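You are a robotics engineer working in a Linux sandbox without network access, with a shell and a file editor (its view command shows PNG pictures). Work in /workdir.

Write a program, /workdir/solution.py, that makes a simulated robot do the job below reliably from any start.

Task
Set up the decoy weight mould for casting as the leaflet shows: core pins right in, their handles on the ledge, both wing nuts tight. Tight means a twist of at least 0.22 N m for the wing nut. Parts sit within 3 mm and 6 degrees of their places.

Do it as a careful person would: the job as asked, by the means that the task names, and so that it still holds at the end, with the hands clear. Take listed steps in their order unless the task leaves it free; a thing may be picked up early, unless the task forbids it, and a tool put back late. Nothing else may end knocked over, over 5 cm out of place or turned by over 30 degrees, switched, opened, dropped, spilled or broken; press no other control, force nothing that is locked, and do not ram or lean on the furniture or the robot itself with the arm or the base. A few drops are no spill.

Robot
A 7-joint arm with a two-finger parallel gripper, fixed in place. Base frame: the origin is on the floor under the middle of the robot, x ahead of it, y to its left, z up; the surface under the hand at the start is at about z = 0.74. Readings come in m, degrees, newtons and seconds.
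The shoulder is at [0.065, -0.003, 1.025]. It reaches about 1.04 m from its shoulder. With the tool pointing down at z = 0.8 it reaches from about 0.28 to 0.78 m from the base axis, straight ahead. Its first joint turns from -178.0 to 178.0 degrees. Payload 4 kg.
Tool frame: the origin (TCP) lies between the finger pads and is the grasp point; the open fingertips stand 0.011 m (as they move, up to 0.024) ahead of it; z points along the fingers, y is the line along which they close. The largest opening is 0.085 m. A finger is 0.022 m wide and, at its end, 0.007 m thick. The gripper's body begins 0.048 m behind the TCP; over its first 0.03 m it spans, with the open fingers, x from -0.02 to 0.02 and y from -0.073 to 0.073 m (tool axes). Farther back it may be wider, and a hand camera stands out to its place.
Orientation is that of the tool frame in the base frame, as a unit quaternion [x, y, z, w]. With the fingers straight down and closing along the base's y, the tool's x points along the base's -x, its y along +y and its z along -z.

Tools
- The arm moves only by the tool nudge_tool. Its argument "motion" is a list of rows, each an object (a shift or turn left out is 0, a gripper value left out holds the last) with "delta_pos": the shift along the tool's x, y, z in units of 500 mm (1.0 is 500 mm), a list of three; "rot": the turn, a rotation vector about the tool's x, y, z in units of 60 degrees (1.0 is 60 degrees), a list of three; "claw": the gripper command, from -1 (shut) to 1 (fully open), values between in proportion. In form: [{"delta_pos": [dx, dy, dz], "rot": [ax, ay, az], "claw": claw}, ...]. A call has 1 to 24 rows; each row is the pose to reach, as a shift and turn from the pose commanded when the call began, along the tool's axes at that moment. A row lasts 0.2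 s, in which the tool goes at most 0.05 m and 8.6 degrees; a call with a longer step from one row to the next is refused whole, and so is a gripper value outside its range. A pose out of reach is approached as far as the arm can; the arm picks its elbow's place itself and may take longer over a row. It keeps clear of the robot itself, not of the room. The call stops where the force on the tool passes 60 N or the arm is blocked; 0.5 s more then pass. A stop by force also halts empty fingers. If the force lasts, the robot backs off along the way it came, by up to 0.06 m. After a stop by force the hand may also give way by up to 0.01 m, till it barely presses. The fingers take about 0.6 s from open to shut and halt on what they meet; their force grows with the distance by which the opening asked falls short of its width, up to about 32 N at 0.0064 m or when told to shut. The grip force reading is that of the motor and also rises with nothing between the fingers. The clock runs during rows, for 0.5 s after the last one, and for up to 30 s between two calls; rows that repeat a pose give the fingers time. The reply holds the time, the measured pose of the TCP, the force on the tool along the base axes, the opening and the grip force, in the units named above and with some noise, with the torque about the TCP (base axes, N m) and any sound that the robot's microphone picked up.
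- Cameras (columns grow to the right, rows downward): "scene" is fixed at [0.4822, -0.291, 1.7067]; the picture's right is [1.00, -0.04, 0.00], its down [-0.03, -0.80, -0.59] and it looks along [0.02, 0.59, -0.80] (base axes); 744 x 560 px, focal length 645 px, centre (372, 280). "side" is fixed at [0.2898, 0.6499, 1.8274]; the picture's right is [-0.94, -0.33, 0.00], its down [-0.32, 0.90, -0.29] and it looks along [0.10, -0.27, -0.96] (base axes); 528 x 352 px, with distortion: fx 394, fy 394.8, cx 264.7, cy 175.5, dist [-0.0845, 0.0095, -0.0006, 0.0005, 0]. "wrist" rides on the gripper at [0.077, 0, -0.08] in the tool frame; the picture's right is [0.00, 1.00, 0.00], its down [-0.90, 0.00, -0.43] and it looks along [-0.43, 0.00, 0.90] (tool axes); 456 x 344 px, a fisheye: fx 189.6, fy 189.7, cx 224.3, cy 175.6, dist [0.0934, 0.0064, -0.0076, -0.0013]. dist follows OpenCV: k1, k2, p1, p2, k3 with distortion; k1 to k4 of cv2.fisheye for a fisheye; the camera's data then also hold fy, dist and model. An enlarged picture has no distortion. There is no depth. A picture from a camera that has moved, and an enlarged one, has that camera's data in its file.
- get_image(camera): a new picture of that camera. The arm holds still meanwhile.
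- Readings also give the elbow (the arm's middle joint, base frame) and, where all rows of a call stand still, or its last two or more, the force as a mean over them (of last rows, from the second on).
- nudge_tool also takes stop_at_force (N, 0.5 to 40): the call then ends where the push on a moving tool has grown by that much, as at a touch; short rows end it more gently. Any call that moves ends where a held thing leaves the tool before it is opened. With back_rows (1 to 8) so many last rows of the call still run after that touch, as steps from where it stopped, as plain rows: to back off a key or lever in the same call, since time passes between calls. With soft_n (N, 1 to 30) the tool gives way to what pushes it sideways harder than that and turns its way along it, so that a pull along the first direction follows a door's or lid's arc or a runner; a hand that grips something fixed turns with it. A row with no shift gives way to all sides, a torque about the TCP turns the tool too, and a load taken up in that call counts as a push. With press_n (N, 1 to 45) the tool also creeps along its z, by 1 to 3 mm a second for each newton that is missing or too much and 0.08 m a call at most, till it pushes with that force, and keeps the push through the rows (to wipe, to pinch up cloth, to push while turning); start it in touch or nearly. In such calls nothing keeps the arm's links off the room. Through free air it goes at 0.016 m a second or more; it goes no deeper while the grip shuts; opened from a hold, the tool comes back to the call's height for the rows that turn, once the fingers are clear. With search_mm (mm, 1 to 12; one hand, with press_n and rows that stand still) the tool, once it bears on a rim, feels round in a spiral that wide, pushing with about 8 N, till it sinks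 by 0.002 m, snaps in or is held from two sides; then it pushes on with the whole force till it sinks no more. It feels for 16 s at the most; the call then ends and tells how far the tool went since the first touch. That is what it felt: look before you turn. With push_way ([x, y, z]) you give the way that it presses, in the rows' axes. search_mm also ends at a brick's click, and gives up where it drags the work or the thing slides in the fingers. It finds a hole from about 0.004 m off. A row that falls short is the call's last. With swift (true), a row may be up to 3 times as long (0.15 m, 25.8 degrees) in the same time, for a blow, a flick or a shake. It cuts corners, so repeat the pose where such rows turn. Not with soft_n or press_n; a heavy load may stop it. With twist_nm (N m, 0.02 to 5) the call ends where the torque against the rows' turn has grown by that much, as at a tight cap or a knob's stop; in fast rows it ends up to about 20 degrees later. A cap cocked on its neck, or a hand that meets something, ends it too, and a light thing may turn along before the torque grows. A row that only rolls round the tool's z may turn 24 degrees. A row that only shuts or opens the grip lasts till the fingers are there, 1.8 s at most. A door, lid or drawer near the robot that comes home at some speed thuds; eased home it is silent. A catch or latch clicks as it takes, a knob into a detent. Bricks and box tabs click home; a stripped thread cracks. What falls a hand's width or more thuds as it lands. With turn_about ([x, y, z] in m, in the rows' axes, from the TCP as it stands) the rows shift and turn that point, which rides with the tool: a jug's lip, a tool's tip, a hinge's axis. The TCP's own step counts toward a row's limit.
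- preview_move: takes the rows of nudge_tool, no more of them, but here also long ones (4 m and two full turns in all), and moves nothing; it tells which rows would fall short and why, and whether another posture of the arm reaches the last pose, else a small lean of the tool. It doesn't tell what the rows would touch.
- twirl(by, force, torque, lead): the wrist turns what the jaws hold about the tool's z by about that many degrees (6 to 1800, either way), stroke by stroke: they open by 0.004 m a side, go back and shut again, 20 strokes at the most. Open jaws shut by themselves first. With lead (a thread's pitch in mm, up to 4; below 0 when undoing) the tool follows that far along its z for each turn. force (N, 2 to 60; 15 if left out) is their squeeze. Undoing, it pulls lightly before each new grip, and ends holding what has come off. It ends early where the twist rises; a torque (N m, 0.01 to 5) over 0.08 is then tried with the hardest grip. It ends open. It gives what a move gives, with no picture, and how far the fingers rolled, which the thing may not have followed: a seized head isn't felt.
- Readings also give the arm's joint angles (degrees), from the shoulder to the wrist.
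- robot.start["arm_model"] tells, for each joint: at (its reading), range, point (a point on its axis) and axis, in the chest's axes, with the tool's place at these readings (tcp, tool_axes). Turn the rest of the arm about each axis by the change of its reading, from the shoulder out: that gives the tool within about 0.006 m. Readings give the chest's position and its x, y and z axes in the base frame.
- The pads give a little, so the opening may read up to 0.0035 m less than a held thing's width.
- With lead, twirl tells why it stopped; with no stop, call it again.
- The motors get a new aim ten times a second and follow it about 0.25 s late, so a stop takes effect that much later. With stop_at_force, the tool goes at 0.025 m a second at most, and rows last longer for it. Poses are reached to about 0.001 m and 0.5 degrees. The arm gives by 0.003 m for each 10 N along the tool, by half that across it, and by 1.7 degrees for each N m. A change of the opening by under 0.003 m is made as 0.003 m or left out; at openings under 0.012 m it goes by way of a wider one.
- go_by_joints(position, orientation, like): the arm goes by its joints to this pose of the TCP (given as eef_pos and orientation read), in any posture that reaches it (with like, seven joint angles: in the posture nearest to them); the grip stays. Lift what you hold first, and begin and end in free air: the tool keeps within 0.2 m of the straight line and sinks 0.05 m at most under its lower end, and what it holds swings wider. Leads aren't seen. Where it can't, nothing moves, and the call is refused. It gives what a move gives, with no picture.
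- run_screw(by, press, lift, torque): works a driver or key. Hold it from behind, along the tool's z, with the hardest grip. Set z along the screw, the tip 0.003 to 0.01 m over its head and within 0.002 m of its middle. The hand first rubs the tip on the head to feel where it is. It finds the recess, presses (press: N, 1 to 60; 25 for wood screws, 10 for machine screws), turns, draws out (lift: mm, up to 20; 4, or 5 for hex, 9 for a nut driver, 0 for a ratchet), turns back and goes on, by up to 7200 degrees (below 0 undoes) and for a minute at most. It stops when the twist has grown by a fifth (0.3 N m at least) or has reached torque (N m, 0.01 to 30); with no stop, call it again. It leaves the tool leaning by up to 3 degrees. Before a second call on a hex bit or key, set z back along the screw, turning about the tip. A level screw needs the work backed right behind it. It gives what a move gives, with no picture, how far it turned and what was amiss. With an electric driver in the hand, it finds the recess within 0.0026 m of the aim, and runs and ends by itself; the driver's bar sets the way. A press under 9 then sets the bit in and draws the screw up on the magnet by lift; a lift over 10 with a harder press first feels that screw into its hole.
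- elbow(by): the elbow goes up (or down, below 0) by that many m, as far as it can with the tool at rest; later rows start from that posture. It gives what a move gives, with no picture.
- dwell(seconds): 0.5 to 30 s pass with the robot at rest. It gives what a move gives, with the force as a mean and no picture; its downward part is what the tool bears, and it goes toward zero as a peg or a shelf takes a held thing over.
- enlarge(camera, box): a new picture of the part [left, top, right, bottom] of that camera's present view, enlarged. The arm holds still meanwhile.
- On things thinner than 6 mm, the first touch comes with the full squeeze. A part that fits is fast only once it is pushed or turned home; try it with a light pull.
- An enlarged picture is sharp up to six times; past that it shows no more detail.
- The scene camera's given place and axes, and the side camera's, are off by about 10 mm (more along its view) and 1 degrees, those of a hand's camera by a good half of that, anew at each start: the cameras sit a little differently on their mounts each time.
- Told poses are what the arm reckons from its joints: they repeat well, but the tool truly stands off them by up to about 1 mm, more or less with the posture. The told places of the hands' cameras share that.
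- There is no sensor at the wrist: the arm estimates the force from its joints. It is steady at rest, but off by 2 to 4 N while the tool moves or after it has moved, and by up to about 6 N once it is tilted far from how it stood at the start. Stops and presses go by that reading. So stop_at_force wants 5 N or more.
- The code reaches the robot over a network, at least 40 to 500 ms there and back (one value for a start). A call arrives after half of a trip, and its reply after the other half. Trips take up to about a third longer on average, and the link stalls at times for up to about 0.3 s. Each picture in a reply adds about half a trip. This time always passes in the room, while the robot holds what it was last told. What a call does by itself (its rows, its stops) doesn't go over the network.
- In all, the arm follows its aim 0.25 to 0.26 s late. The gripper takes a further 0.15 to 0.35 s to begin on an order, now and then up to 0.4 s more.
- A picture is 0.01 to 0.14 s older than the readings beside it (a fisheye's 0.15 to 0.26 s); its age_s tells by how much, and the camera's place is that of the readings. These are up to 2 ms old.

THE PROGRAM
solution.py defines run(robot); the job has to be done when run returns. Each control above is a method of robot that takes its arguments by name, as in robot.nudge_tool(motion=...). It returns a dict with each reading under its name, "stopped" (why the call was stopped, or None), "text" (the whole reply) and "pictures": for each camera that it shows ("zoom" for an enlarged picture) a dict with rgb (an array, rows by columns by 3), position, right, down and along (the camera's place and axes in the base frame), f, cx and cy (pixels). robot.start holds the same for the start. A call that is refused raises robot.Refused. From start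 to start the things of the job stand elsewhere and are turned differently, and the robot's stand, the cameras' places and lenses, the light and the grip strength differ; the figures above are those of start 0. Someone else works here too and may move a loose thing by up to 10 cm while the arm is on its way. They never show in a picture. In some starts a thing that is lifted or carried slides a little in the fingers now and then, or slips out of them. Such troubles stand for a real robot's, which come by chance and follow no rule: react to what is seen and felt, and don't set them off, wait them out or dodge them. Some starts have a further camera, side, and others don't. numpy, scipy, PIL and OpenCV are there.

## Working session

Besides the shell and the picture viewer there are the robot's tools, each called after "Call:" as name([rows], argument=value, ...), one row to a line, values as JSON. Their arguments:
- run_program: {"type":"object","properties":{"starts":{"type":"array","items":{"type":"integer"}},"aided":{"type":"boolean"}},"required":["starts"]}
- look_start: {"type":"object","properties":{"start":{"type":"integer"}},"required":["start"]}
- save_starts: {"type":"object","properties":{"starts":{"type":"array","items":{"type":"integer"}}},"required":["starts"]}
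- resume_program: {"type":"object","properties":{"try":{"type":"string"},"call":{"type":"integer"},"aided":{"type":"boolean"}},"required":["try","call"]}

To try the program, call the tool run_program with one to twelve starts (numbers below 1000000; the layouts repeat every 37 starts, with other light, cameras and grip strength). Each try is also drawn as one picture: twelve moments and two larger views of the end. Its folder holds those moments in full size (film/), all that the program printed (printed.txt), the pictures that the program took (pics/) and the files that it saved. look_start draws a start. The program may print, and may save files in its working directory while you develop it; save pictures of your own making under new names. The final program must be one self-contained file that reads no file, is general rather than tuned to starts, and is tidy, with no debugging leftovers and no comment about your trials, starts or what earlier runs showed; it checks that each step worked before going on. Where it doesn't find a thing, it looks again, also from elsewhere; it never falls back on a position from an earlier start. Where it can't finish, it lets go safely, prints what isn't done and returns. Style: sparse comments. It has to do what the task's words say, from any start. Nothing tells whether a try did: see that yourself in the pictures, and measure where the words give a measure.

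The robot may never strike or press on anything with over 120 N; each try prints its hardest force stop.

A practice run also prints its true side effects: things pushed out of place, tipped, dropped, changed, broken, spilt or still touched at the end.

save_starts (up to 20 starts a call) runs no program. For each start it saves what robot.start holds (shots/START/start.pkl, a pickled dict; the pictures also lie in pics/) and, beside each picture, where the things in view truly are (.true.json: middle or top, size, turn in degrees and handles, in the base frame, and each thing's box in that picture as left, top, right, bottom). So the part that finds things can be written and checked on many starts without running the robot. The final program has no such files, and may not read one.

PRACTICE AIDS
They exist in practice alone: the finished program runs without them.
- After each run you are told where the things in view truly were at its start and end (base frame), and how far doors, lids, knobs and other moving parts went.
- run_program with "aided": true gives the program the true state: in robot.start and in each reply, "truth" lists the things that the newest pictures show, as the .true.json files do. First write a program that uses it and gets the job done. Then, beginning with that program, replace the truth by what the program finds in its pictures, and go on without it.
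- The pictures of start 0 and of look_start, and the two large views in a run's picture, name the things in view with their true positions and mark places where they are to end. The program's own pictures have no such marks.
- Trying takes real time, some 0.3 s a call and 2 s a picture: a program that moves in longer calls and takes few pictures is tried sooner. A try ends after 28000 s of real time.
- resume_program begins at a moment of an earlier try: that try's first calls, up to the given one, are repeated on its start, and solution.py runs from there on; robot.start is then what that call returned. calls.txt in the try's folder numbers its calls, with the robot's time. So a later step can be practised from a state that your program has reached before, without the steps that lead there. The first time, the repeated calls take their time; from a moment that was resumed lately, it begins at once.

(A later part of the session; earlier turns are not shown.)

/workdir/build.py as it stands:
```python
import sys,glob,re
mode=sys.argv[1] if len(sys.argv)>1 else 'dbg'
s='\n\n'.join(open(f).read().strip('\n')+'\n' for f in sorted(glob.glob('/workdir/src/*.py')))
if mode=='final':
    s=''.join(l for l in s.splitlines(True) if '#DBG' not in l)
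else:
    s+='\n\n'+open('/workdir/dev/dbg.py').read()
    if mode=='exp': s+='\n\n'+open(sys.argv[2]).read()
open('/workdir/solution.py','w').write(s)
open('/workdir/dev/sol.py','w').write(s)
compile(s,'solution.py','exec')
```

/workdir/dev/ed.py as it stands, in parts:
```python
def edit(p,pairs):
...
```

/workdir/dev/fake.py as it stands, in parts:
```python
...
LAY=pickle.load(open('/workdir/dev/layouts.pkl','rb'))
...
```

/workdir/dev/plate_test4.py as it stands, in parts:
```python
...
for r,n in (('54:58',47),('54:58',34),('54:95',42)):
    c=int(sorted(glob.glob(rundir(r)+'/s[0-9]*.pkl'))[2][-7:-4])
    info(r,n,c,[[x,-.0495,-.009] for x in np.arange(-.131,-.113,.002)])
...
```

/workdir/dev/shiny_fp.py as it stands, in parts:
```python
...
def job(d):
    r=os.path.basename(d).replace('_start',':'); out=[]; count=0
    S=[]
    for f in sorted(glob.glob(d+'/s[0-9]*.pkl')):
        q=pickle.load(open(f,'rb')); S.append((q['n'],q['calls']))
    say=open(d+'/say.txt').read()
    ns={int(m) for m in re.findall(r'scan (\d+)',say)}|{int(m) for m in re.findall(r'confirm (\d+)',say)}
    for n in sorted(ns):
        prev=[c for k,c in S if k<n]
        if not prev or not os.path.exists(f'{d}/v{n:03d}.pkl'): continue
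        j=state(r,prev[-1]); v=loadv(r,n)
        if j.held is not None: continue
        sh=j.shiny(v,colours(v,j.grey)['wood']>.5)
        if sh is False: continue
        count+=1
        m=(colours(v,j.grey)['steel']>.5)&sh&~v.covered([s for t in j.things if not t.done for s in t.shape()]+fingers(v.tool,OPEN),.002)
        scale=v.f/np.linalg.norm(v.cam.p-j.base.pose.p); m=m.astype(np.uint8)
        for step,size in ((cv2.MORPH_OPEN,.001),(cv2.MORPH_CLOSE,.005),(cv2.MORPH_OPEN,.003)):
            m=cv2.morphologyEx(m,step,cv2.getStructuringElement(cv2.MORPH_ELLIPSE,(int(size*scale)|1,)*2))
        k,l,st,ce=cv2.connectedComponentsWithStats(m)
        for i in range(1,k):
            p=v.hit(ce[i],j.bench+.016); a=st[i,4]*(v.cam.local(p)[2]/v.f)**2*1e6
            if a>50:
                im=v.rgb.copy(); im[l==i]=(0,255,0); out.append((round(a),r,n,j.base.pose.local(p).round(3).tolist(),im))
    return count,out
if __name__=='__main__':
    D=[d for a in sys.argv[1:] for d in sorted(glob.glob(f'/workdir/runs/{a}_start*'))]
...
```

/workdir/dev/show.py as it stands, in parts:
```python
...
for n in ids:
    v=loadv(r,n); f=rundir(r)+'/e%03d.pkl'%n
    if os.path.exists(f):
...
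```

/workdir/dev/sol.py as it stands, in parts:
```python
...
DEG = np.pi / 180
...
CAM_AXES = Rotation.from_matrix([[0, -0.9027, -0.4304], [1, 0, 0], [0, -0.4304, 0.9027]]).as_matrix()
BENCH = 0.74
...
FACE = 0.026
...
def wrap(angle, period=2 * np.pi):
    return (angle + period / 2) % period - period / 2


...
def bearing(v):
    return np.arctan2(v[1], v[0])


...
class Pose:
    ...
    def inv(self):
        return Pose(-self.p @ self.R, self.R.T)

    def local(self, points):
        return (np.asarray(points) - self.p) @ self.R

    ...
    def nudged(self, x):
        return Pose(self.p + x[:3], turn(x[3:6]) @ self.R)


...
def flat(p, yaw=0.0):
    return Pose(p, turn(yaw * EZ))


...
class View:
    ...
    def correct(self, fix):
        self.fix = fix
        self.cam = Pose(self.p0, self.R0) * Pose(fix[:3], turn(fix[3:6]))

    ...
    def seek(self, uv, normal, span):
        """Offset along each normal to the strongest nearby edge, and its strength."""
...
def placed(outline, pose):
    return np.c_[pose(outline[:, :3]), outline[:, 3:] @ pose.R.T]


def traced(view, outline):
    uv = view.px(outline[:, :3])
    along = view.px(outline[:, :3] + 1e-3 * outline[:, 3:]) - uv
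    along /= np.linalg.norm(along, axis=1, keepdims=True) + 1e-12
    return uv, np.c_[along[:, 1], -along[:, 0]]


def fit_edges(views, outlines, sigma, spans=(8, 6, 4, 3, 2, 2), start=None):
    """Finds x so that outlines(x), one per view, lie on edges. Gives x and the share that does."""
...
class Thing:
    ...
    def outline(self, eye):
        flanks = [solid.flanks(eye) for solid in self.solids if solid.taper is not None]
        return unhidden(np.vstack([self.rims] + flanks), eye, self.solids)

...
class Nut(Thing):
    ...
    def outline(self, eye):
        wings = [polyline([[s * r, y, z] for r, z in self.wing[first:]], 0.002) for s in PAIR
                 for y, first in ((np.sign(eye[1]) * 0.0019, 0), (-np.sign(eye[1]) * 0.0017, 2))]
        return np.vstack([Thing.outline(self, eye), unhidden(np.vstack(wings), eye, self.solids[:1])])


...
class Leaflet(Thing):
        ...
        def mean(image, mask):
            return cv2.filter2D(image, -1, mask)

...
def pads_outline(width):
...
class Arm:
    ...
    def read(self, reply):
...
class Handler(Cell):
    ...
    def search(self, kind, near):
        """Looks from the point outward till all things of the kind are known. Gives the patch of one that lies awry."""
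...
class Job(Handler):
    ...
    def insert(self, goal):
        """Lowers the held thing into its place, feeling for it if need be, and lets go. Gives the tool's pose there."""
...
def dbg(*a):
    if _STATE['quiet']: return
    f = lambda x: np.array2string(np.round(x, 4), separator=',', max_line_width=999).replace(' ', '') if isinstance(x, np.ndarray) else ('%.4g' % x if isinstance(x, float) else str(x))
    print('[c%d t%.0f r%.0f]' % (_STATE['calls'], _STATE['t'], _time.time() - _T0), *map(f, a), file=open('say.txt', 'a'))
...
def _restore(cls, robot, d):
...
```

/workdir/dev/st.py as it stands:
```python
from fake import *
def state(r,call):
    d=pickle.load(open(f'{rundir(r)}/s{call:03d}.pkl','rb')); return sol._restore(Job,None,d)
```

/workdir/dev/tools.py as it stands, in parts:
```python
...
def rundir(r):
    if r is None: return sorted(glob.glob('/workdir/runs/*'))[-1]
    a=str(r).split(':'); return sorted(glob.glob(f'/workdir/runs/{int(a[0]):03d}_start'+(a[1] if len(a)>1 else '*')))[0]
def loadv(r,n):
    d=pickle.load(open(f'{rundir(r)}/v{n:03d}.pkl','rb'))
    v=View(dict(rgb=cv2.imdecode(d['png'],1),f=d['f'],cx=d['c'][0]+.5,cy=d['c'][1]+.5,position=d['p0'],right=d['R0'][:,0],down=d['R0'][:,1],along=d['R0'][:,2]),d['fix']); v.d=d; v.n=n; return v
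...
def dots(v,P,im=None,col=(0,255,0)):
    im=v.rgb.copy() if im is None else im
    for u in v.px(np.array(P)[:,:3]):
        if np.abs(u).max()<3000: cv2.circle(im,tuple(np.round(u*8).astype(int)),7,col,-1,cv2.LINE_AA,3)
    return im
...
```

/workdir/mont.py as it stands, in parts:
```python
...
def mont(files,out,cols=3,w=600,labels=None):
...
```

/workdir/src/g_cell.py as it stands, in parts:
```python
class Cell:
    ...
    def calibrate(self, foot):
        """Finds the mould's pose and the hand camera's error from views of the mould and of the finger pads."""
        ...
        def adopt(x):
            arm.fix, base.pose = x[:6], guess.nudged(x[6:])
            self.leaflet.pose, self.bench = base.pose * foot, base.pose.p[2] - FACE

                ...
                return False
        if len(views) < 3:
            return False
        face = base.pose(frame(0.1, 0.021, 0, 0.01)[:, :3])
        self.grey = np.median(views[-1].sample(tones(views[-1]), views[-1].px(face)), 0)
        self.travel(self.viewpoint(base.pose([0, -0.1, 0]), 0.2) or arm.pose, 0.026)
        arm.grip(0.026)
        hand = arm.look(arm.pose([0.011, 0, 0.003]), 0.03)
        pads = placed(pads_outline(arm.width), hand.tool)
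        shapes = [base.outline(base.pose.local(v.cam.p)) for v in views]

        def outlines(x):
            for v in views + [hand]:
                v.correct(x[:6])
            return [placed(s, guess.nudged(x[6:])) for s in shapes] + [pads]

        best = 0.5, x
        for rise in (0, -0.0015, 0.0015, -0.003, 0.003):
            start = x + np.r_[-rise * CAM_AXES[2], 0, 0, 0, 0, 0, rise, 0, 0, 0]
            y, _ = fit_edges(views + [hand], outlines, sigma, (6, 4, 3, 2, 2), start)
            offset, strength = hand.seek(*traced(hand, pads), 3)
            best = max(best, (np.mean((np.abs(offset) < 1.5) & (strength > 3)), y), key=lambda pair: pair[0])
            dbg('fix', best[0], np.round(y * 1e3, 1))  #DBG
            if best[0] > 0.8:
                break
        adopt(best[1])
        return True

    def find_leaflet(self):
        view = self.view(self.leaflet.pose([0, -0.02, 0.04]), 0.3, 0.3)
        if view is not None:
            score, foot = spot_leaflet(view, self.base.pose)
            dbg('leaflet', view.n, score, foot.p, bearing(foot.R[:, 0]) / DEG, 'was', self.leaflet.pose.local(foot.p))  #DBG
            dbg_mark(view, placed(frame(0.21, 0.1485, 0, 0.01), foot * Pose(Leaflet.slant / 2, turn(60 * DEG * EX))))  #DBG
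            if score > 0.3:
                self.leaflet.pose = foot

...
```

View /workdir/m1.png

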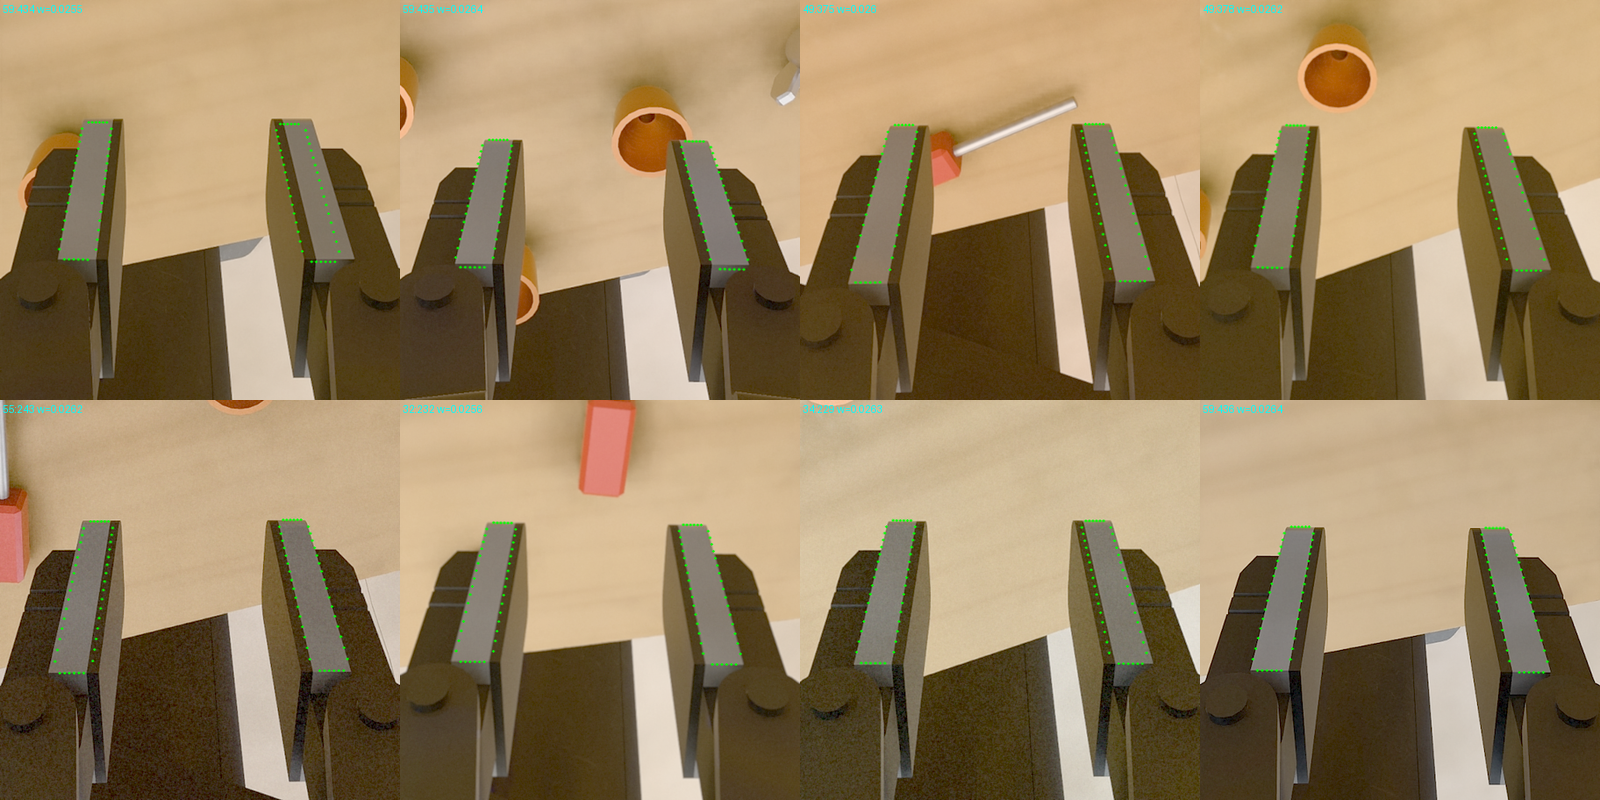

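```bash
cd /workdir/dev; cat > /tmp/a.py <<'E'
import sys; sys.path.insert(0,'/workdir/dev')
from st import *
for r in ('59:434','59:435','49:375','49:378','55:243','32:232','34:229','59:436','59:429','59:442'):
    n=next(n for n in range(1,9) if abs(loadv(r,n).d.get('half',0)-.03)<1e-6)
    v=loadv(r,n); fix=loadv(r,n+1).fix; w=v.d['width']
    for sw in (0,.002):
        def out(x):
            v.correct(fix+np.r_[x[:3],0,0,0]); return [placed(pads_outline(w+x[3]),v.tool)]
        res=[]
        for dz in (-.004,0,.004,.008):
          for dy in (-.001,0,.001):
            x,s=fit_edges([v],out,[.005,.005,.005,sw],(10,8,6,4,3,2,2),[dy,0,dz,0]); res.append((s,x))
        s,x=max(res,key=lambda a:a[0]); print(r,w,sw,round(s,2),np.round(x*1e3,2), 'n good',sum(a[0]>s-.05 for a in res))
E
python3 /tmp/a.py
```

```text
59:434 0.0255 0 0.73 [-0.64  1.52  4.9   0.  ] n good 3
59:434 0.0255 0.002 0.82 [-0.74  0.94  2.99  0.63] n good 2
59:435 0.0264 0 0.86 [-0.03  0.24 -0.93  0.  ] n good 4
59:435 0.0264 0.002 0.89 [-0.07 -0.03 -2.13  0.44] n good 5
49:375 0.026 0 0.82 [-0.2   0.29  1.1   0.  ] n good 6
49:375 0.026 0.002 0.8 [-0.2  -0.05  0.29  0.35] n good 3
49:378 0.0262 0 0.75 [-0.15  0.38  1.1   0.  ] n good 6
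49:378 0.0262 0.002 0.84 [-0.21  0.04  0.08  0.4 ] n good 5
55:243 0.0262 0 0.78 [0.34 0.41 1.43 0.  ] n good 4
55:243 0.0262 0.002 0.78 [ 0.28 -0.1  -0.39  0.71] n good 3
32:232 0.0256 0 0.75 [0.16 0.32 1.02 0.  ] n good 7
32:232 0.0256 0.002 0.86 [ 0.15  0.01 -0.03  0.29] n good 8
34:229 0.0263 0 0.78 [-0.23  0.31  1.49  0.  ] n good 4
34:229 0.0263 0.002 0.84 [-0.27 -0.21 -0.71  0.75] n good 4
59:436 0.0264 0 0.95 [-0.01 -0.   -0.01  0.  ] n good 5
59:436 0.0264 0.002 0.97 [-0.02 -0.1  -0.41  0.17] n good 7
59:429 0.0261 0 0.76 [ 0.    1.18 -2.28  0.  ] n good 2
59:429 0.0261 0.002 0.91 [ 0.01  0.99 -2.78  0.18] n good 3
59:442 0.0268 0 0.9 [0.01 0.01 0.04 0.  ] n good 6
59:442 0.0268 0.002 0.9 [-0.05 -0.17 -0.59  0.24] n good 4
```

```bash
cd /workdir; cat dev/ed.py; cat > /tmp/cal.py <<'E'
import sys,os; sys.path.insert(0,'/workdir/dev')
os.environ['OMP_NUM_THREADS']='1'; os.environ['OPENBLAS_NUM_THREADS']='1'
from st import *
import re,time
from multiprocessing import Pool
cv2.setNumThreads(1)
def one(d):
    r=os.path.basename(d).replace('_start',':')
    try:
        n=next(n for n in range(1,9) if abs(loadv(r,n).d.get('half',0)-.03)<1e-6)
    except Exception: return None
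    if n<4: return None
    views=[loadv(r,k) for k in range(max(1,n-4),n)]; hand=loadv(r,n); w=hand.d['width']; old=loadv(r,n+1).fix
    ss=sorted(glob.glob(d+'/s[0-9]*.pkl'))
    if not ss: return None
    try: j=sol._restore(Job,None,pickle.load(open(ss[0],'rb')))
    except Exception as e: return None
    base=j.base; guess=base.pose
    sigma=np.array([0.005]*3+[0.01]*3+[0.05,0.05,0.002,0.001,0.001,0.1])
    shapes=[base.outline(base.pose.local(v.cam.p)) for v in views]
    def outlines(x):
        for v in views+[hand]: v.correct(x[:6])
        return [placed(s,guess.nudged(x[6:12])) for s in shapes]+[placed(pads_outline(w+x[12]),hand.tool)]
    res=[]
    for rise in (0,-.0015,.0015,-.003,.003):
        for dw in (0.0003,0.0013):
            st=np.r_[old,np.zeros(6),dw]+np.r_[-rise*CAM_AXES[2],0,0,0,0,0,rise,0,0,0,0]
            y,s=fit_edges(views+[hand],outlines,np.r_[sigma,.001],(6,4,3,2,2),st)
            off,stg=hand.seek(*traced(hand,outlines(y)[-1]),3)
            res.append((np.mean((np.abs(off)<1.5)&(stg>3)),s,y,rise,dw))
    a=res[0]; b=max(res,key=lambda q:q[0])
    f=lambda q:'%.2f %.2f dy %.2f dx %.2f dz %.2f dw %.2f'%(q[0],q[1],*(np.array([q[2][0]-old[0],*(CAM_AXES@(q[2][:3]-old[:3]))[[0,2]],q[2][12]])*1e3))
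    return b[0],r+' first '+f(a)+' | best '+f(b)+' %g %g'%(b[3]*1e3,b[4]*1e3)
if __name__=='__main__':
    ds=sorted(glob.glob('/workdir/runs/0[3-5]*'))
    ds=[d for d in ds if os.path.exists(d+'/say.txt') and ' fix ' in open(d+'/say.txt').read()]
    with Pool(os.cpu_count()) as p: R=[x for x in p.map(one,ds) if x]
    print(len(R))
    for s,t in sorted(R)[:14]: print(t)
    print()
    for s,t in R:
        m=re.search(r'best.*dy (\S+) dx (\S+) dz (\S+)',t)
        if max(abs(float(m[1]))/.3,abs(float(m[2]))/.5,abs(float(m[3]))/.8)>1: print(t)
E
nproc; time python3 /tmp/cal.py
```

```text
def edit(p,pairs):
    p='/workdir/src/'+p; s=open(p).read()
    for a,b in pairs:
        if isinstance(a,tuple):
            i=s.index(a[0]); j=s.index(a[1],i) if a[1] else len(s); s=s[:i]+b+s[j:]
        else:
            assert s.count(a)==1,(p,a,s.count(a)); s=s.replace(a,b)
    open(p,'w').write(s)
2
57
059:434 first 0.59 0.83 dy -0.08 dx -0.08 dz 0.04 dw -0.19 | best 0.59 0.83 dy -0.08 dx -0.08 dz 0.04 dw -0.19 0 0.3
035:301 first 0.74 0.83 dy -0.06 dx 0.16 dz -0.05 dw 0.08 | best 0.81 0.83 dy -0.03 dx 0.16 dz -0.05 dw 0.08 3 0.3
059:435 first 0.74 0.88 dy -0.04 dx -0.19 dz -0.09 dw -0.09 | best 0.81 0.87 dy -0.06 dx -0.19 dz -0.59 dw -0.10 1.5 1.3
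035:309 first 0.81 0.84 dy -0.04 dx 0.22 dz -0.08 dw 0.11 | best 0.84 0.83 dy 0.01 dx 0.21 dz -0.36 dw 0.09 1.5 1.3
059:441 first 0.83 0.76 dy -0.03 dx -0.25 dz 0.14 dw -0.14 | best 0.84 0.75 dy -0.02 dx -0.26 dz 0.13 dw -0.14 1.5 0.3
038:346 first 0.83 0.84 dy -0.04 dx 0.06 dz -0.04 dw 0.03 | best 0.85 0.85 dy -0.02 dx 0.05 dz -0.03 dw 0.02 0 1.3
049:380 first 0.84 0.87 dy 0.04 dx 0.30 dz -0.10 dw 0.12 | best 0.86 0.87 dy 0.04 dx 0.31 dz -0.10 dw 0.12 1.5 0.3
040:349 first 0.88 0.81 dy 0.05 dx 0.45 dz -0.22 dw 0.17 | best 0.88 0.81 dy 0.05 dx 0.45 dz -0.22 dw 0.17 0 0.3
059:442 first 0.80 0.85 dy -0.10 dx 0.32 dz 0.01 dw 0.13 | best 0.88 0.87 dy -0.05 dx 0.38 dz -0.20 dw 0.16 1.5 0.3
038:308 first 0.83 0.75 dy 0.15 dx 0.63 dz -0.31 dw 0.27 | best 0.90 0.76 dy 0.19 dx 0.61 dz -0.28 dw 0.27 1.5 0.3
055:243 first 0.90 0.87 dy -0.03 dx 0.02 dz 0.03 dw 0.60 | best 0.91 0.87 dy 0.00 dx -0.01 dz 0.03 dw 0.58 0 1.3
031:225 first 0.92 0.83 dy -0.01 dx -0.05 dz 0.01 dw -0.01 | best 0.93 0.83 dy -0.00 dx -0.07 dz 0.02 dw -0.02 0 1.3
031:272 first 0.85 0.78 dy -0.23 dx -0.13 dz 0.06 dw 0.37 | best 0.93 0.79 dy -0.27 dx -0.15 dz 0.07 dw 0.36 1.5 1.3
040:308 first 0.90 0.83 dy 0.08 dx 0.59 dz -0.35 dw 0.28 | best 0.93 0.82 dy 0.10 dx 0.59 dz -0.34 dw 0.29 1.5 1.3

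038:308 first 0.83 0.75 dy 0.15 dx 0.63 dz -0.31 dw 0.27 | best 0.90 0.76 dy 0.19 dx 0.61 dz -0.28 dw 0.27 1.5 0.3
040:308 first 0.90 0.83 dy 0.08 dx 0.59 dz -0.35 dw 0.28 | best 0.93 0.82 dy 0.10 dx 0.59 dz -0.34 dw 0.29 1.5 1.3
059:429 first 0.83 0.88 dy -0.01 dx 0.20 dz -0.06 dw 0.09 | best 0.95 0.90 dy -0.15 dx 0.16 dz -2.68 dw 0.08 3 0.3
059:433 first 0.91 0.89 dy -0.07 dx 0.50 dz -0.21 dw 0.31 | best 0.93 0.89 dy -0.08 dx 0.51 dz -0.21 dw 0.31 1.5 0.3
real	0m19.760s
user	0m32.259s
sys	0m0.828s
```

```bash
cd /workdir; cat > /tmp/cal2.py <<'E'
import sys,os; sys.path.insert(0,'/workdir/dev')
from st import *
r=sys.argv[1]; d=rundir(r)
n=next(n for n in range(1,9) if abs(loadv(r,n).d.get('half',0)-.03)<1e-6)
views=[loadv(r,k) for k in range(max(1,n-4),n)]; hand=loadv(r,n); w=hand.d['width']; old=loadv(r,n+1).fix
j=sol._restore(Job,None,pickle.load(open(sorted(glob.glob(d+'/s[0-9]*.pkl'))[0],'rb')))
base=j.base; guess=base.pose
sigma=np.array([0.005]*3+[0.01]*3+[0.05,0.05,0.002,0.001,0.001,0.1])
shapes=[base.outline(base.pose.local(v.cam.p)) for v in views]
def outlines(x):
    for v in views+[hand]: v.correct(x[:6])
    return [placed(s,guess.nudged(x[6:12])) for s in shapes]+[placed(pads_outline(w+x[12]),hand.tool)]
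res=[]
for rise in (0,-.002,.002,-.004,.004):
  for dy in (-.0008,0,.0008):
    for dw in (0.0003,0.0013,.0023):
        st=np.r_[old,np.zeros(6),dw]+np.r_[-rise*CAM_AXES[2]+[dy,0,0],0,0,0,0,0,rise,0,0,0,0]
        y,s=fit_edges(views+[hand],outlines,np.r_[sigma,.001],(6,4,3,2,2),st)
        off,stg=hand.seek(*traced(hand,outlines(y)[-1]),3)
        res.append((np.mean((np.abs(off)<1.5)&(stg>3)),s,y,rise,dy,dw))
f=lambda q:'%.2f %.2f dy %.2f dx %.2f dz %.2f dw %.2f'%(q[0],q[1],*(np.array([q[2][0]-old[0],*(CAM_AXES@(q[2][:3]-old[:3]))[[0,2]],q[2][12]])*1e3))+' rot %s base %s'%(np.round((q[2][3:6]-old[3:])*1e3,1),np.round(q[2][6:12]*1e3,1))+str(np.array(q[3:])*1e3)
res.sort(key=lambda q:-q[0])
for q in res[:8]: print(f(q))
o=outlines(res[0][2])
ims=[dots(v,P,(255*(v.rgb/255.)**.6).astype(np.uint8)) for v,P in zip(views+[hand],o)]
mont.mont(ims,'/workdir/m1.png',3,520,labels=list('12345'))
E
python3 /tmp/cal2.py 59:434
```

```text
0.77 0.83 dy -0.22 dx 0.26 dz -1.47 dw 1.65 rot [-1.  -2.  11.2] base [  0.1   0.    1.5  -0.3  -0.6 -10.9][ 2.  -0.8  1.3]
0.76 0.83 dy -0.23 dx 0.27 dz -0.43 dw 1.65 rot [-1.1 -1.9 11.2] base [  0.1   0.    0.5  -0.2  -0.6 -10.8][ 0.  -0.8  0.3]
0.74 0.85 dy -0.17 dx 0.26 dz -1.48 dw 1.65 rot [-1.1 -2.3 11.7] base [  0.1   0.    1.5  -0.2  -0.7 -11.4][2.  0.  2.3]
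0.73 0.84 dy -0.26 dx 0.32 dz -0.45 dw 1.67 rot [-1.2 -1.7 10.9] base [  0.1   0.    0.5  -0.3  -0.6 -10.5][ 0.  -0.8  1.3]
0.72 0.83 dy -0.29 dx 0.25 dz -0.42 dw 1.65 rot [-1.  -1.6 10.6] base [  0.1   0.    0.5  -0.3  -0.6 -10.1][ 0.  -0.8  2.3]
0.68 0.84 dy -0.24 dx 0.22 dz -1.46 dw 1.64 rot [-0.9 -1.9 11. ] base [  0.1   0.    1.5  -0.3  -0.6 -10.7][ 2.  -0.8  0.3]
0.66 0.83 dy -0.18 dx 0.28 dz -1.49 dw 1.66 rot [-1.2 -2.3 11.7] base [  0.1   0.    1.5  -0.3  -0.6 -11.5][ 2.  -0.8  2.3]
0.65 0.83 dy -0.32 dx 0.30 dz 1.59 dw 1.67 rot [-1.1 -1.4 10.5] base [  0.1   0.   -1.5  -0.2  -0.6 -10. ][-2.  -0.8  2.3]
```

View /workdir/m1.png

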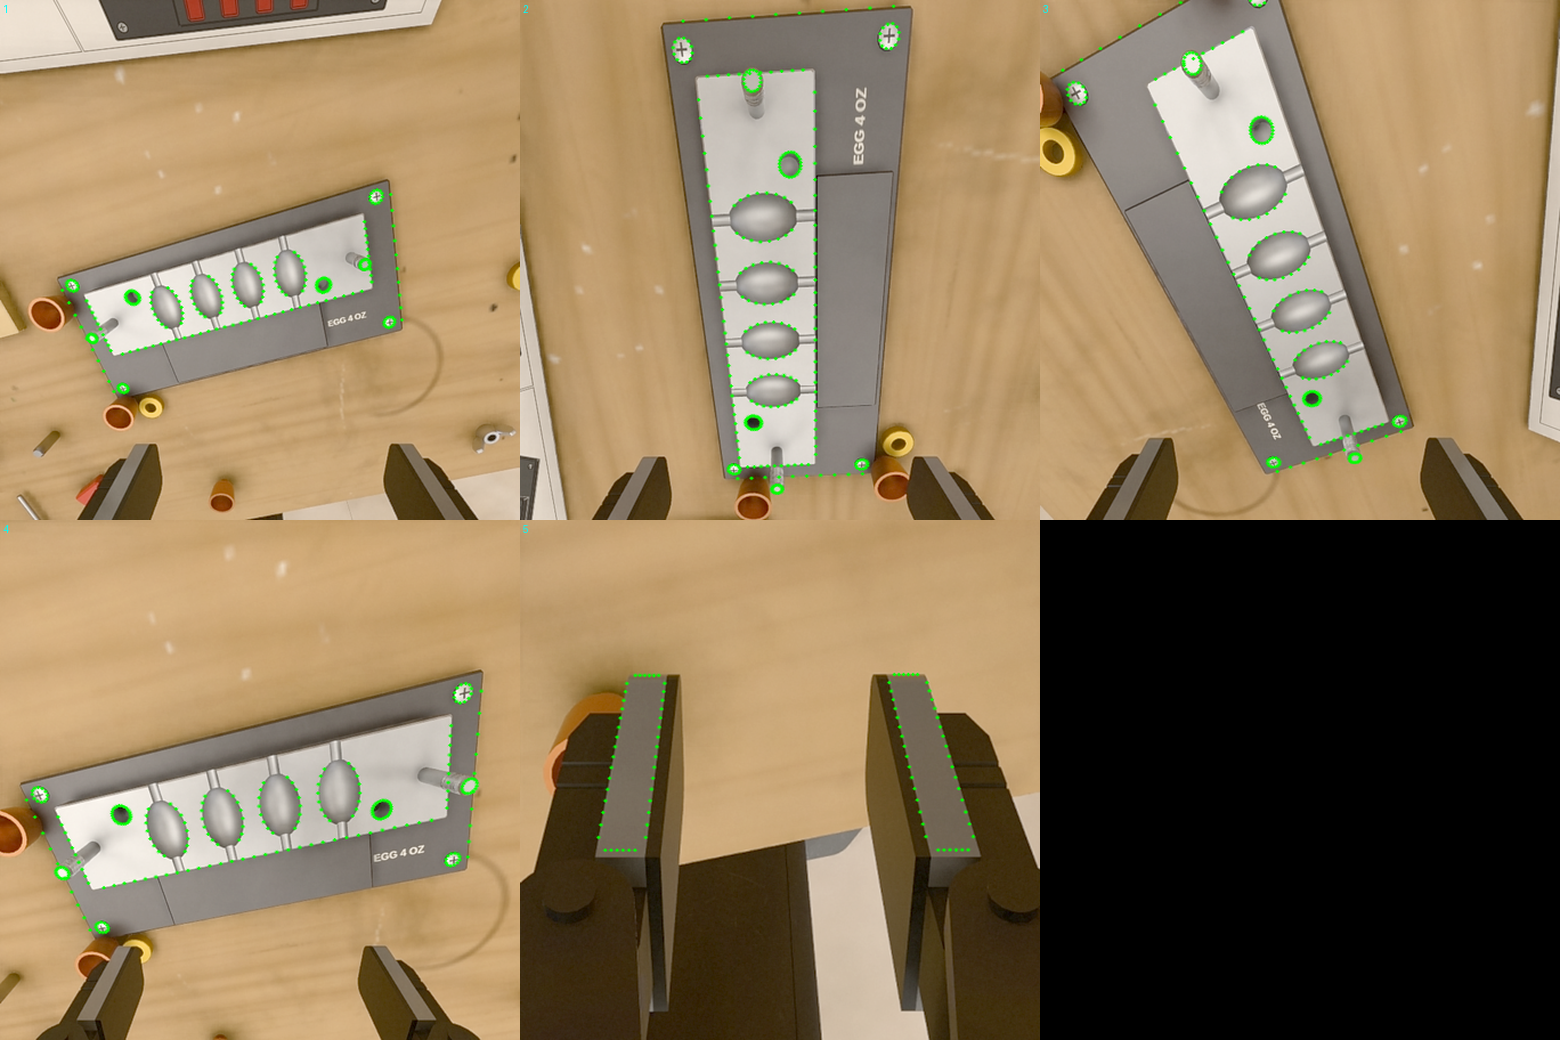

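```bash
cd /workdir; cat > /tmp/a.py <<'E'
import sys,os,re; sys.path.insert(0,'/workdir/dev')
from st import *
print(len(LAY), LAY[0].keys() if isinstance(LAY,(list,dict)) else 0)
for d in sorted(glob.glob('/workdir/runs/0[3-5]*')):
    if not os.path.exists(d+'/say.txt'): continue
    t=open(d+'/say.txt').read(); m=re.search(r'in hand \d+ mould top \[(.*?)\] \[(.*?)\]',t)
    i=int(d.split('start')[1])%37
    ss=sorted(glob.glob(d+'/s[0-9]*.pkl'))
    if not m or not ss or i>=len(LAY): continue
    try: j=sol._restore(Job,None,pickle.load(open(ss[0],'rb')))
    except Exception: continue
    B=Pose(*LAY[i]['base'])
    print(os.path.basename(d), 'base yaw err %.2f'%(wrap(bearing(j.base.pose.R[:,0])-bearing(B.R[:,0]))/DEG), m[1], m[2])
E
python3 /tmp/a.py
```

```text
20 dict_keys(['base', 'foot', 'things'])
031_start225 base yaw err 1.60 0.25,0.25,-0.32 -0.,-0.1,0.2
031_start230 base yaw err -0.68 -0.08,-0.11,0.55 -0.1,0.2,0.3
031_start231 base yaw err 1.31 -0.68,-0.1,0.27 0.1,0.1,-0.
031_start272 base yaw err 0.54 0.02,0.05,0.38 -0.1,0.4,-0.2
035_start298 base yaw err 0.57 -0.75,0.06,-0.13 -0.1,-0.,-0.2
035_start301 base yaw err -5.73 -0.88,-0.17,0.64 -0.1,0.5,0.3
035_start307 base yaw err -0.02 -0.44,-0.13,-0.08 -0.1,0.1,0.1
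035_start309 base yaw err 0.85 -0.36,-0.1,-0.05 -0.1,-0.1,-0.3
035_start313 base yaw err 0.00 0.33,0.22,-0.2 -0.,0.2,-0.2
038_start302 base yaw err -0.31 -0.23,-0.22,0.41 0.,0.2,0.1
038_start304 base yaw err -0.37 -1.1,0.41,0.17 0.2,0.3,-0.3
038_start305 base yaw err 1.07 -0.71,0.21,-0.02 -0.1,0.3,0.1
038_start308 base yaw err -0.62 -0.12,0.11,0.24 0.,0.3,-0.
038_start311 base yaw err 0.90 -0.19,0.41,0.34 -0.,0.3,-0.1
038_start346 base yaw err 0.74 -0.57,-0.17,0.12 -0.1,0.3,0.1
040_start305 base yaw err 1.30 -0.18,-0.06,0.83 -0.,0.3,0.1
040_start308 base yaw err -0.69 -1.77,-0.09,3.01 0.,0.8,-0.3
040_start333 base yaw err -0.44 0.11,0.27,-0.44 -0.,0.3,-0.2
040_start334 base yaw err 0.40 -0.16,-0.13,0.23 -0.,0.4,-0.1
040_start336 base yaw err 1.51 -0.1,0.19,-0.45 0.,0.2,0.
040_start337 base yaw err -1.71 -0.12,0.38,-0.14 0.2,0.2,0.1
040_start340 base yaw err 1.38 -0.4,0.11,-0.23 0.,-0.,-0.3
040_start349 base yaw err -0.91 -0.11,-0.02,-0.08 -0.1,0.3,-0.3
049_start375 base yaw err -4.66 -0.13,0.41,0.25 -0.1,0.2,-0.1
049_start378 base yaw err -0.59 -0.04,0.15,0.49 -0.1,0.2,0.1
049_start379 base yaw err 1.44 -0.4,-0.02,0.41 -0.1,0.3,-0.
049_start380 base yaw err -0.49 -0.24,-0.12,-0.32 -0.,0.4,-0.1
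049_start382 base yaw err -0.76 -0.1,0.4,0.03 -0.2,0.2,0.
049_start383 base yaw err 0.43 -0.7,-0.4,0.05 -0.1,0.2,0.
049_start384 base yaw err 0.25 0.22,-0.38,0.12 -0.,0.1,0.1
049_start389 base yaw err -0.71 -0.59,0.04,0.79 -0.1,0.2,0.2
050_start383 base yaw err 0.43 -0.39,0.11,0.48 -0.1,0.4,0.
```

```bash
cd /workdir; ls shots | tr '\n' ' '; ls shots/0 shots/0/pics; python3 -c "
import json,glob
d=json.load(open(glob.glob('shots/0/pics/*scene.true.json')[0])); 
d=d if isinstance(d,list) else d.get('things',d)
for u in d[:30]: print({k:v for k,v in u.items() if k in('name','yaw')})
" | head -30; ls runs/059_start434/pics | grep -v zoom
```

```text
0 1 10 11 12 13 132 14 15 16 169 17 18 19 2 206 243 296 297 298 299 3 300 301 302 303 304 305 306 307 308 309 310 311 312 313 314 315 333 334 335 336 337 338 339 340 341 342 343 344 345 346 347 348 349 350 351 352 4 5 58 6 7 8 9 95 shots/0:
pics
start.pkl

shots/0/pics:
000_scene.json
000_scene.png
000_scene.true.json
000_side.json
000_side.png
000_side.true.json
000_wrist.json
000_wrist.png
000_wrist.true.json
{'name': 'guide pin', 'yaw': -44.0}
{'name': 'guide pin', 'yaw': -44.0}
{'name': 'core pin', 'yaw': 38.0}
{'name': 'pouring cup', 'yaw': 3.0}
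{'name': 'core pin', 'yaw': 173.0}
{'name': 'pouring cup', 'yaw': -75.0}
{'name': 'core pin', 'yaw': 137.0}
{'name': 'pouring cup', 'yaw': -33.0}
{'name': 'core pin', 'yaw': -45.0}
{'name': 'pouring cup', 'yaw': -158.0}
{'name': 'mould top', 'yaw': 109.0}
{'name': 'brass collar', 'yaw': -163.0}
{'name': 'brass collar', 'yaw': -126.0}
{'name': 'wing nut', 'yaw': -171.0}
{'name': 'wing nut', 'yaw': 89.0}
{'name': 'pin block', 'yaw': -44.0}
000_scene.json
000_scene.png
000_side.json
000_side.png
000_wrist.json
000_wrist.png
```

```bash
cd /workdir; cat > /tmp/e.py <<'E'
import sys; sys.path.insert(0,'/workdir/dev')
from ed import edit
edit('g_cell.py',[
(("        pads = placed(pads_outline(arm.width), hand.tool)\n","    def find_leaflet"),
'''        shapes = [base.outline(base.pose.local(v.cam.p)) for v in views]

        def outlines(y):
            for v in views + [hand]:
                v.correct(y[:6])
            return [placed(s, guess.nudged(y[6:])) for s in shapes] + [placed(pads_outline(arm.width + y[12]), hand.tool)]

        best = 0.5, x
        for rise, wider in itertools.product((0, -0.0015, 0.0015, -0.003, 0.003), (0.0003, 0.0013, 0.0023)):
            start = np.r_[x + np.r_[-rise * CAM_AXES[2], 0, 0, 0, 0, 0, rise, 0, 0, 0], wider]
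            y, _ = fit_edges(views + [hand], outlines, np.r_[sigma, 0.001], (6, 4, 3, 2, 2), start)
            offset, strength = hand.seek(*traced(hand, outlines(y)[-1]), 3)
            best = max(best, (np.mean((np.abs(offset) < 1.5) & (strength > 3)), y), key=lambda pair: pair[0])
        dbg('fix', best[0], np.round(best[1] * 1e3, 1))  #DBG
        self.dbg_best = best  #DBG
        adopt(best[1])
        return True

''')])
E
python3 /tmp/e.py; python3 build.py; cat > /tmp/cal.py <<'E'
import sys,os; sys.path.insert(0,'/workdir/dev')
os.environ['OMP_NUM_THREADS']='1'; os.environ['OPENBLAS_NUM_THREADS']='1'
from st import *
import re,time,types
from multiprocessing import Pool
cv2.setNumThreads(1)
def one(d):
    r=os.path.basename(d).replace('_start',':')
    t=open(d+'/say.txt').read()
    try: n=next(n for n in range(1,9) if abs(loadv(r,n).d.get('half',0)-.03)<1e-6)
    except Exception: return None
    if n!=5: return None
    views=[loadv(r,k) for k in range(1,n)]; hand=loadv(r,n); w=hand.d['width']; old=loadv(r,n+1).fix
    m=re.search(r'\] base \S+ \[(.*?)\]',t); ss=sorted(glob.glob(d+'/s[0-9]*.pkl'))
    if not ss: return None
    try: j=sol._restore(Job,None,pickle.load(open(ss[0],'rb')))
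    except Exception as e: return None
    oldbase=j.base.pose
    j.base.pose=flat([*views[0].d['point'][:2],BENCH+FACE],bearing(oldbase.R[:,0])+.03)
    it=iter(views); j.view=lambda *a:next(it); j.travel=lambda *a:0; j.viewpoint=lambda *a:None
    j.arm=types.SimpleNamespace(width=w,grip=lambda w:0,look=lambda *a:hand,pose=hand.tool,fix=np.zeros(6))
    for v in views: v.correct(np.zeros(6))
    if not j.calibrate(Pose([0,.1,0])): return 0,r+' FAILED',None
    s,y=j.dbg_best
    txt='%s share %.2f dfix %s drot %s dw %.2f'%(r,s,np.round(CAM_AXES@(y[:3]-old[:3])*1e3,1),np.round((y[3:6]-old[3:])*1e3,1),y[-1]*1e3)
    m=re.search(r'in hand (\d+) mould top \[(.*?)\] \[(.*?)\]',t); o=None
    if m and os.path.exists(d+'/e%03d.pkl'%int(m[1])):
        v=loadv(r,int(m[1])); E=pickle.load(open(d+'/e%03d.pkl'%int(m[1]),'rb'))
        was=np.array([float(a) for a in (m[2]+','+m[3]).split(',')])
        v.correct(y[:6]); P=v.tool*Pose([0,0,.012]); L=placed(E,P.inv())
        x,sh=fit_edges([v],lambda x:[placed(L,v.tool*Pose([0,0,.012]).nudged(x))],[.002,.002,.002,.01,.06,.02],(6,4,3,2))
        o=[was[1],was[5],was[1]+x[1]*1e3,was[5]+x[5]/DEG]
        txt+=' top y/yaw %.2f %.2f -> %.2f %.2f'%tuple(o)
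    return s,txt,o
if __name__=='__main__':
    ds=sorted(glob.glob('/workdir/runs/0[3-5]*'))
    ds=[d for d in ds if os.path.exists(d+'/say.txt') and ' fix ' in open(d+'/say.txt').read()]
    with Pool(2) as p: R=[x for x in p.map(one,ds) if x]
    print(len(R))
    for s,t,o in sorted(R,key=lambda a:a[0])[:10]: print(t)
    O=np.array([o for _,_,o in R if o]); print(len(O),'rms',np.sqrt((O**2).mean(0)).round(2),'max',np.abs(O).max(0).round(2))
    for s,t,o in R:
        if o and (abs(o[2])>.4 or abs(o[3])>.3): print(t)
E
time python3 /tmp/cal.py
```

```text
57
059:434 share 0.77 dfix [ 0.3 -0.2 -1.5] drot [-1.2 -2.2 11.5] dw 1.65 top y/yaw -1.05 -0.50 -> -1.92 0.14
035:301 share 0.83 dfix [0.2 0.  0.3] drot [-1.  -0.1  0.1] dw 0.09 top y/yaw -0.17 0.30 -> -0.28 0.40
059:435 share 0.84 dfix [-0.2 -0.  -0.6] drot [ 0.7  0.2 -0.3] dw -0.08 top y/yaw 0.79 -0.30 -> 0.89 -0.38
035:309 share 0.85 dfix [ 0.2 -0.1  1.5] drot [-1.   0.3 -0.6] dw 0.10 top y/yaw -0.10 -0.30 -> -0.08 -0.40
038:346 share 0.85 dfix [ 0.1 -0.  -0. ] drot [-0.2  0.1 -0.1] dw 0.02 top y/yaw -0.17 0.10 -> -0.19 0.09
059:441 share 0.85 dfix [-0.3 -0.   0.2] drot [ 1.4  0.3 -0.4] dw -0.15 top y/yaw 0.03 -0.00 -> 0.04 -0.07
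049:380 share 0.88 dfix [ 0.3  0.  -0.1] drot [-1.3 -0.2  0.1] dw 0.11 top y/yaw -0.12 -0.10 -> -0.11 -0.10
038:308 share 0.90 dfix [ 0.6  0.2 -0.4] drot [-2.8 -1.9  3. ] dw 0.27 top y/yaw 0.11 -0.00 -> 0.07 0.17
040:349 share 0.90 dfix [ 0.5  0.1 -0.2] drot [-2.2 -0.3  0.3] dw 0.18 top y/yaw -0.02 -0.30 -> 0.00 -0.28
057:73 share 0.90 dfix [ 0.2  0.  -0.1] drot [-0.8 -0.3  0.1] dw 0.08
43 rms [0.29 0.18 0.38 0.19] max [1.05 0.5  1.92 0.4 ]
035:301 share 0.83 dfix [0.2 0.  0.3] drot [-1.  -0.1  0.1] dw 0.09 top y/yaw -0.17 0.30 -> -0.28 0.40
035:309 share 0.85 dfix [ 0.2 -0.1  1.5] drot [-1.   0.3 -0.6] dw 0.10 top y/yaw -0.10 -0.30 -> -0.08 -0.40
038:304 share 0.95 dfix [ 0.4 -0.  -0.4] drot [-1.7  0.1 -0.4] dw 0.20 top y/yaw 0.41 -0.30 -> 0.45 -0.33
049:383 share 0.93 dfix [-0.  0.  0.] drot [ 0.1 -0.   0.1] dw -0.01 top y/yaw -0.40 0.00 -> -0.51 0.09
059:434 share 0.77 dfix [ 0.3 -0.2 -1.5] drot [-1.2 -2.2 11.5] dw 1.65 top y/yaw -1.05 -0.50 -> -1.92 0.14
059:435 share 0.84 dfix [-0.2 -0.  -0.6] drot [ 0.7  0.2 -0.3] dw -0.08 top y/yaw 0.79 -0.30 -> 0.89 -0.38
059:436 share 0.99 dfix [ 0.2  0.  -0.1] drot [-0.9 -0.4  0.5] dw 0.09 top y/yaw 0.02 0.30 -> 0.01 0.35
real	0m53.634s
user	1m40.153s
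sys	0m1.421s
```

```bash
cd /workdir; cat > /tmp/a.py <<'E'
import sys,re; sys.path.insert(0,'/workdir/dev')
from st import *
ims=[];lab=[]
for r in ('59:434','59:435'):
  t=open(rundir(r)+'/say.txt').read()
  for m in re.finditer(r'in hand (\d+) ([a-z ]+) \[(.*?)\]',t):
    n=int(m[1]); v=loadv(r,n); w=v.d['width']; fix=v.fix
    res=[]
    for dy in (-.002,-.001,0,.001,.002):
      for dw in (0,.001,.002):
        res.append(fit_edges([v],lambda x:[placed(pads_outline(w+x[2]),v.tool*Pose([0,x[0],x[1]]))],[.002,.002,.002],(5,4,3,2,2),[dy,0,dw]))
    x,s=max(res,key=lambda a:a[1]); print(r,n,m[2],m[3],'w',w,'pads dy,dz,dw',np.round(x*1e3,2),round(s,2))
    if r=='59:434' and n<70 or r=='59:435' and m[2]=='pouring cup' and len(ims)<8:
        E=pickle.load(open(rundir(r)+'/e%03d.pkl'%n,'rb'))
        ims.append(dots(v,E[::2],dots(v,placed(pads_outline(w),v.tool),(255*(v.rgb/255.)**.6).astype(np.uint8),(255,0,255)))); lab.append(str(n))
mont.mont(ims,'/workdir/m1.png',4,400,labels=lab)
E
python3 /tmp/a.py
```

```text
59:434 26 guide pin 0.25,0.52,0.49 w 0.0099 pads dy,dz,dw [ 0.84  0.09 -0.58] 0.39
59:434 33 guide pin -0.17,0.48,0.05 w 0.0099 pads dy,dz,dw [ 0.77  0.18 -0.6 ] 0.48
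59:434 38 core pin 0.21,-0.11,1.14 w 0.0161 pads dy,dz,dw [ 0.76  0.16 -0.16] 0.67
59:434 43 core pin -0.17,0.89,0.46 w 0.0161 pads dy,dz,dw [ 0.85  0.08 -0.26] 0.68
59:434 48 core pin -0.18,0.87,0.4 w 0.0161 pads dy,dz,dw [ 0.76  0.12 -0.17] 0.69
59:434 55 core pin 0.37,-0.31,3.84 w 0.0161 pads dy,dz,dw [ 0.85  0.08 -0.27] 0.63
59:434 69 mould top -1.94,-1.05,-0.25 w 0.052 pads dy,dz,dw [0.93 1.08 2.1 ] 0.76
59:434 71 mould top 0.35,-1.3,-0. w 0.052 pads dy,dz,dw [0.91 0.98 2.05] 0.84
59:434 73 mould top -0.14,-1.5,1.28 w 0.052 pads dy,dz,dw [0.92 0.98 2.06] 0.82
59:435 20 guide pin -0.29,0.31,0.3 w 0.01 pads dy,dz,dw [1.09 0.02 0.52] 0.45
59:435 27 guide pin -0.19,0.23,0.32 w 0.0096 pads dy,dz,dw [-0.02  0.09 -1.05] 0.71
59:435 32 core pin 0.13,0.11,0.56 w 0.016 pads dy,dz,dw [ 0.05 -0.06 -1.22] 0.76
59:435 37 core pin -0.41,0.02,0.22 w 0.016 pads dy,dz,dw [ 0.01  0.09 -1.23] 0.72
59:435 42 core pin -0.28,-0.02,0.29 w 0.016 pads dy,dz,dw [ 0.02  0.06 -1.25] 0.76
59:435 49 core pin -0.19,-0.14,-0.08 w 0.016 pads dy,dz,dw [ 0.01  0.07 -1.25] 0.76
59:435 61 mould top 0.8,0.79,0.79 w 0.052 pads dy,dz,dw [ 0.13  0.56 -0.76] 0.92
59:435 70 brass collar 0.07,-0.05,0.5 w 0.0212 pads dy,dz,dw [-0.02  0.15 -0.87] 0.71
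59:435 75 brass collar -0.47,0.38,0.9 w 0.022 pads dy,dz,dw [-0.01  0.29 -1.25] 0.67
59:435 87 wing nut 0.53,-0.97,-0.12 w 0.0164 pads dy,dz,dw [ 0.02  0.25 -1.25] 0.69
59:435 97 wing nut -0.15,-0.65,0.69 w 0.0164 pads dy,dz,dw [ 0.01  0.12 -1.22] 0.78
59:435 101 pouring cup -0.43,0.44,-0.42 w 0.024 pads dy,dz,dw [-1.92  0.48  2.62] 0.45
59:435 106 pouring cup -0.16,0.46,1.04 w 0.026 pads dy,dz,dw [1.83 0.33 2.04] 0.45
59:435 111 pouring cup 0.35,0.77,0.76 w 0.026 pads dy,dz,dw [1.68 0.25 1.57] 0.45
59:435 116 pouring cup 0.11,0.8,-0.16 w 0.026 pads dy,dz,dw [-0.67  0.14 -0.34] 0.43
```

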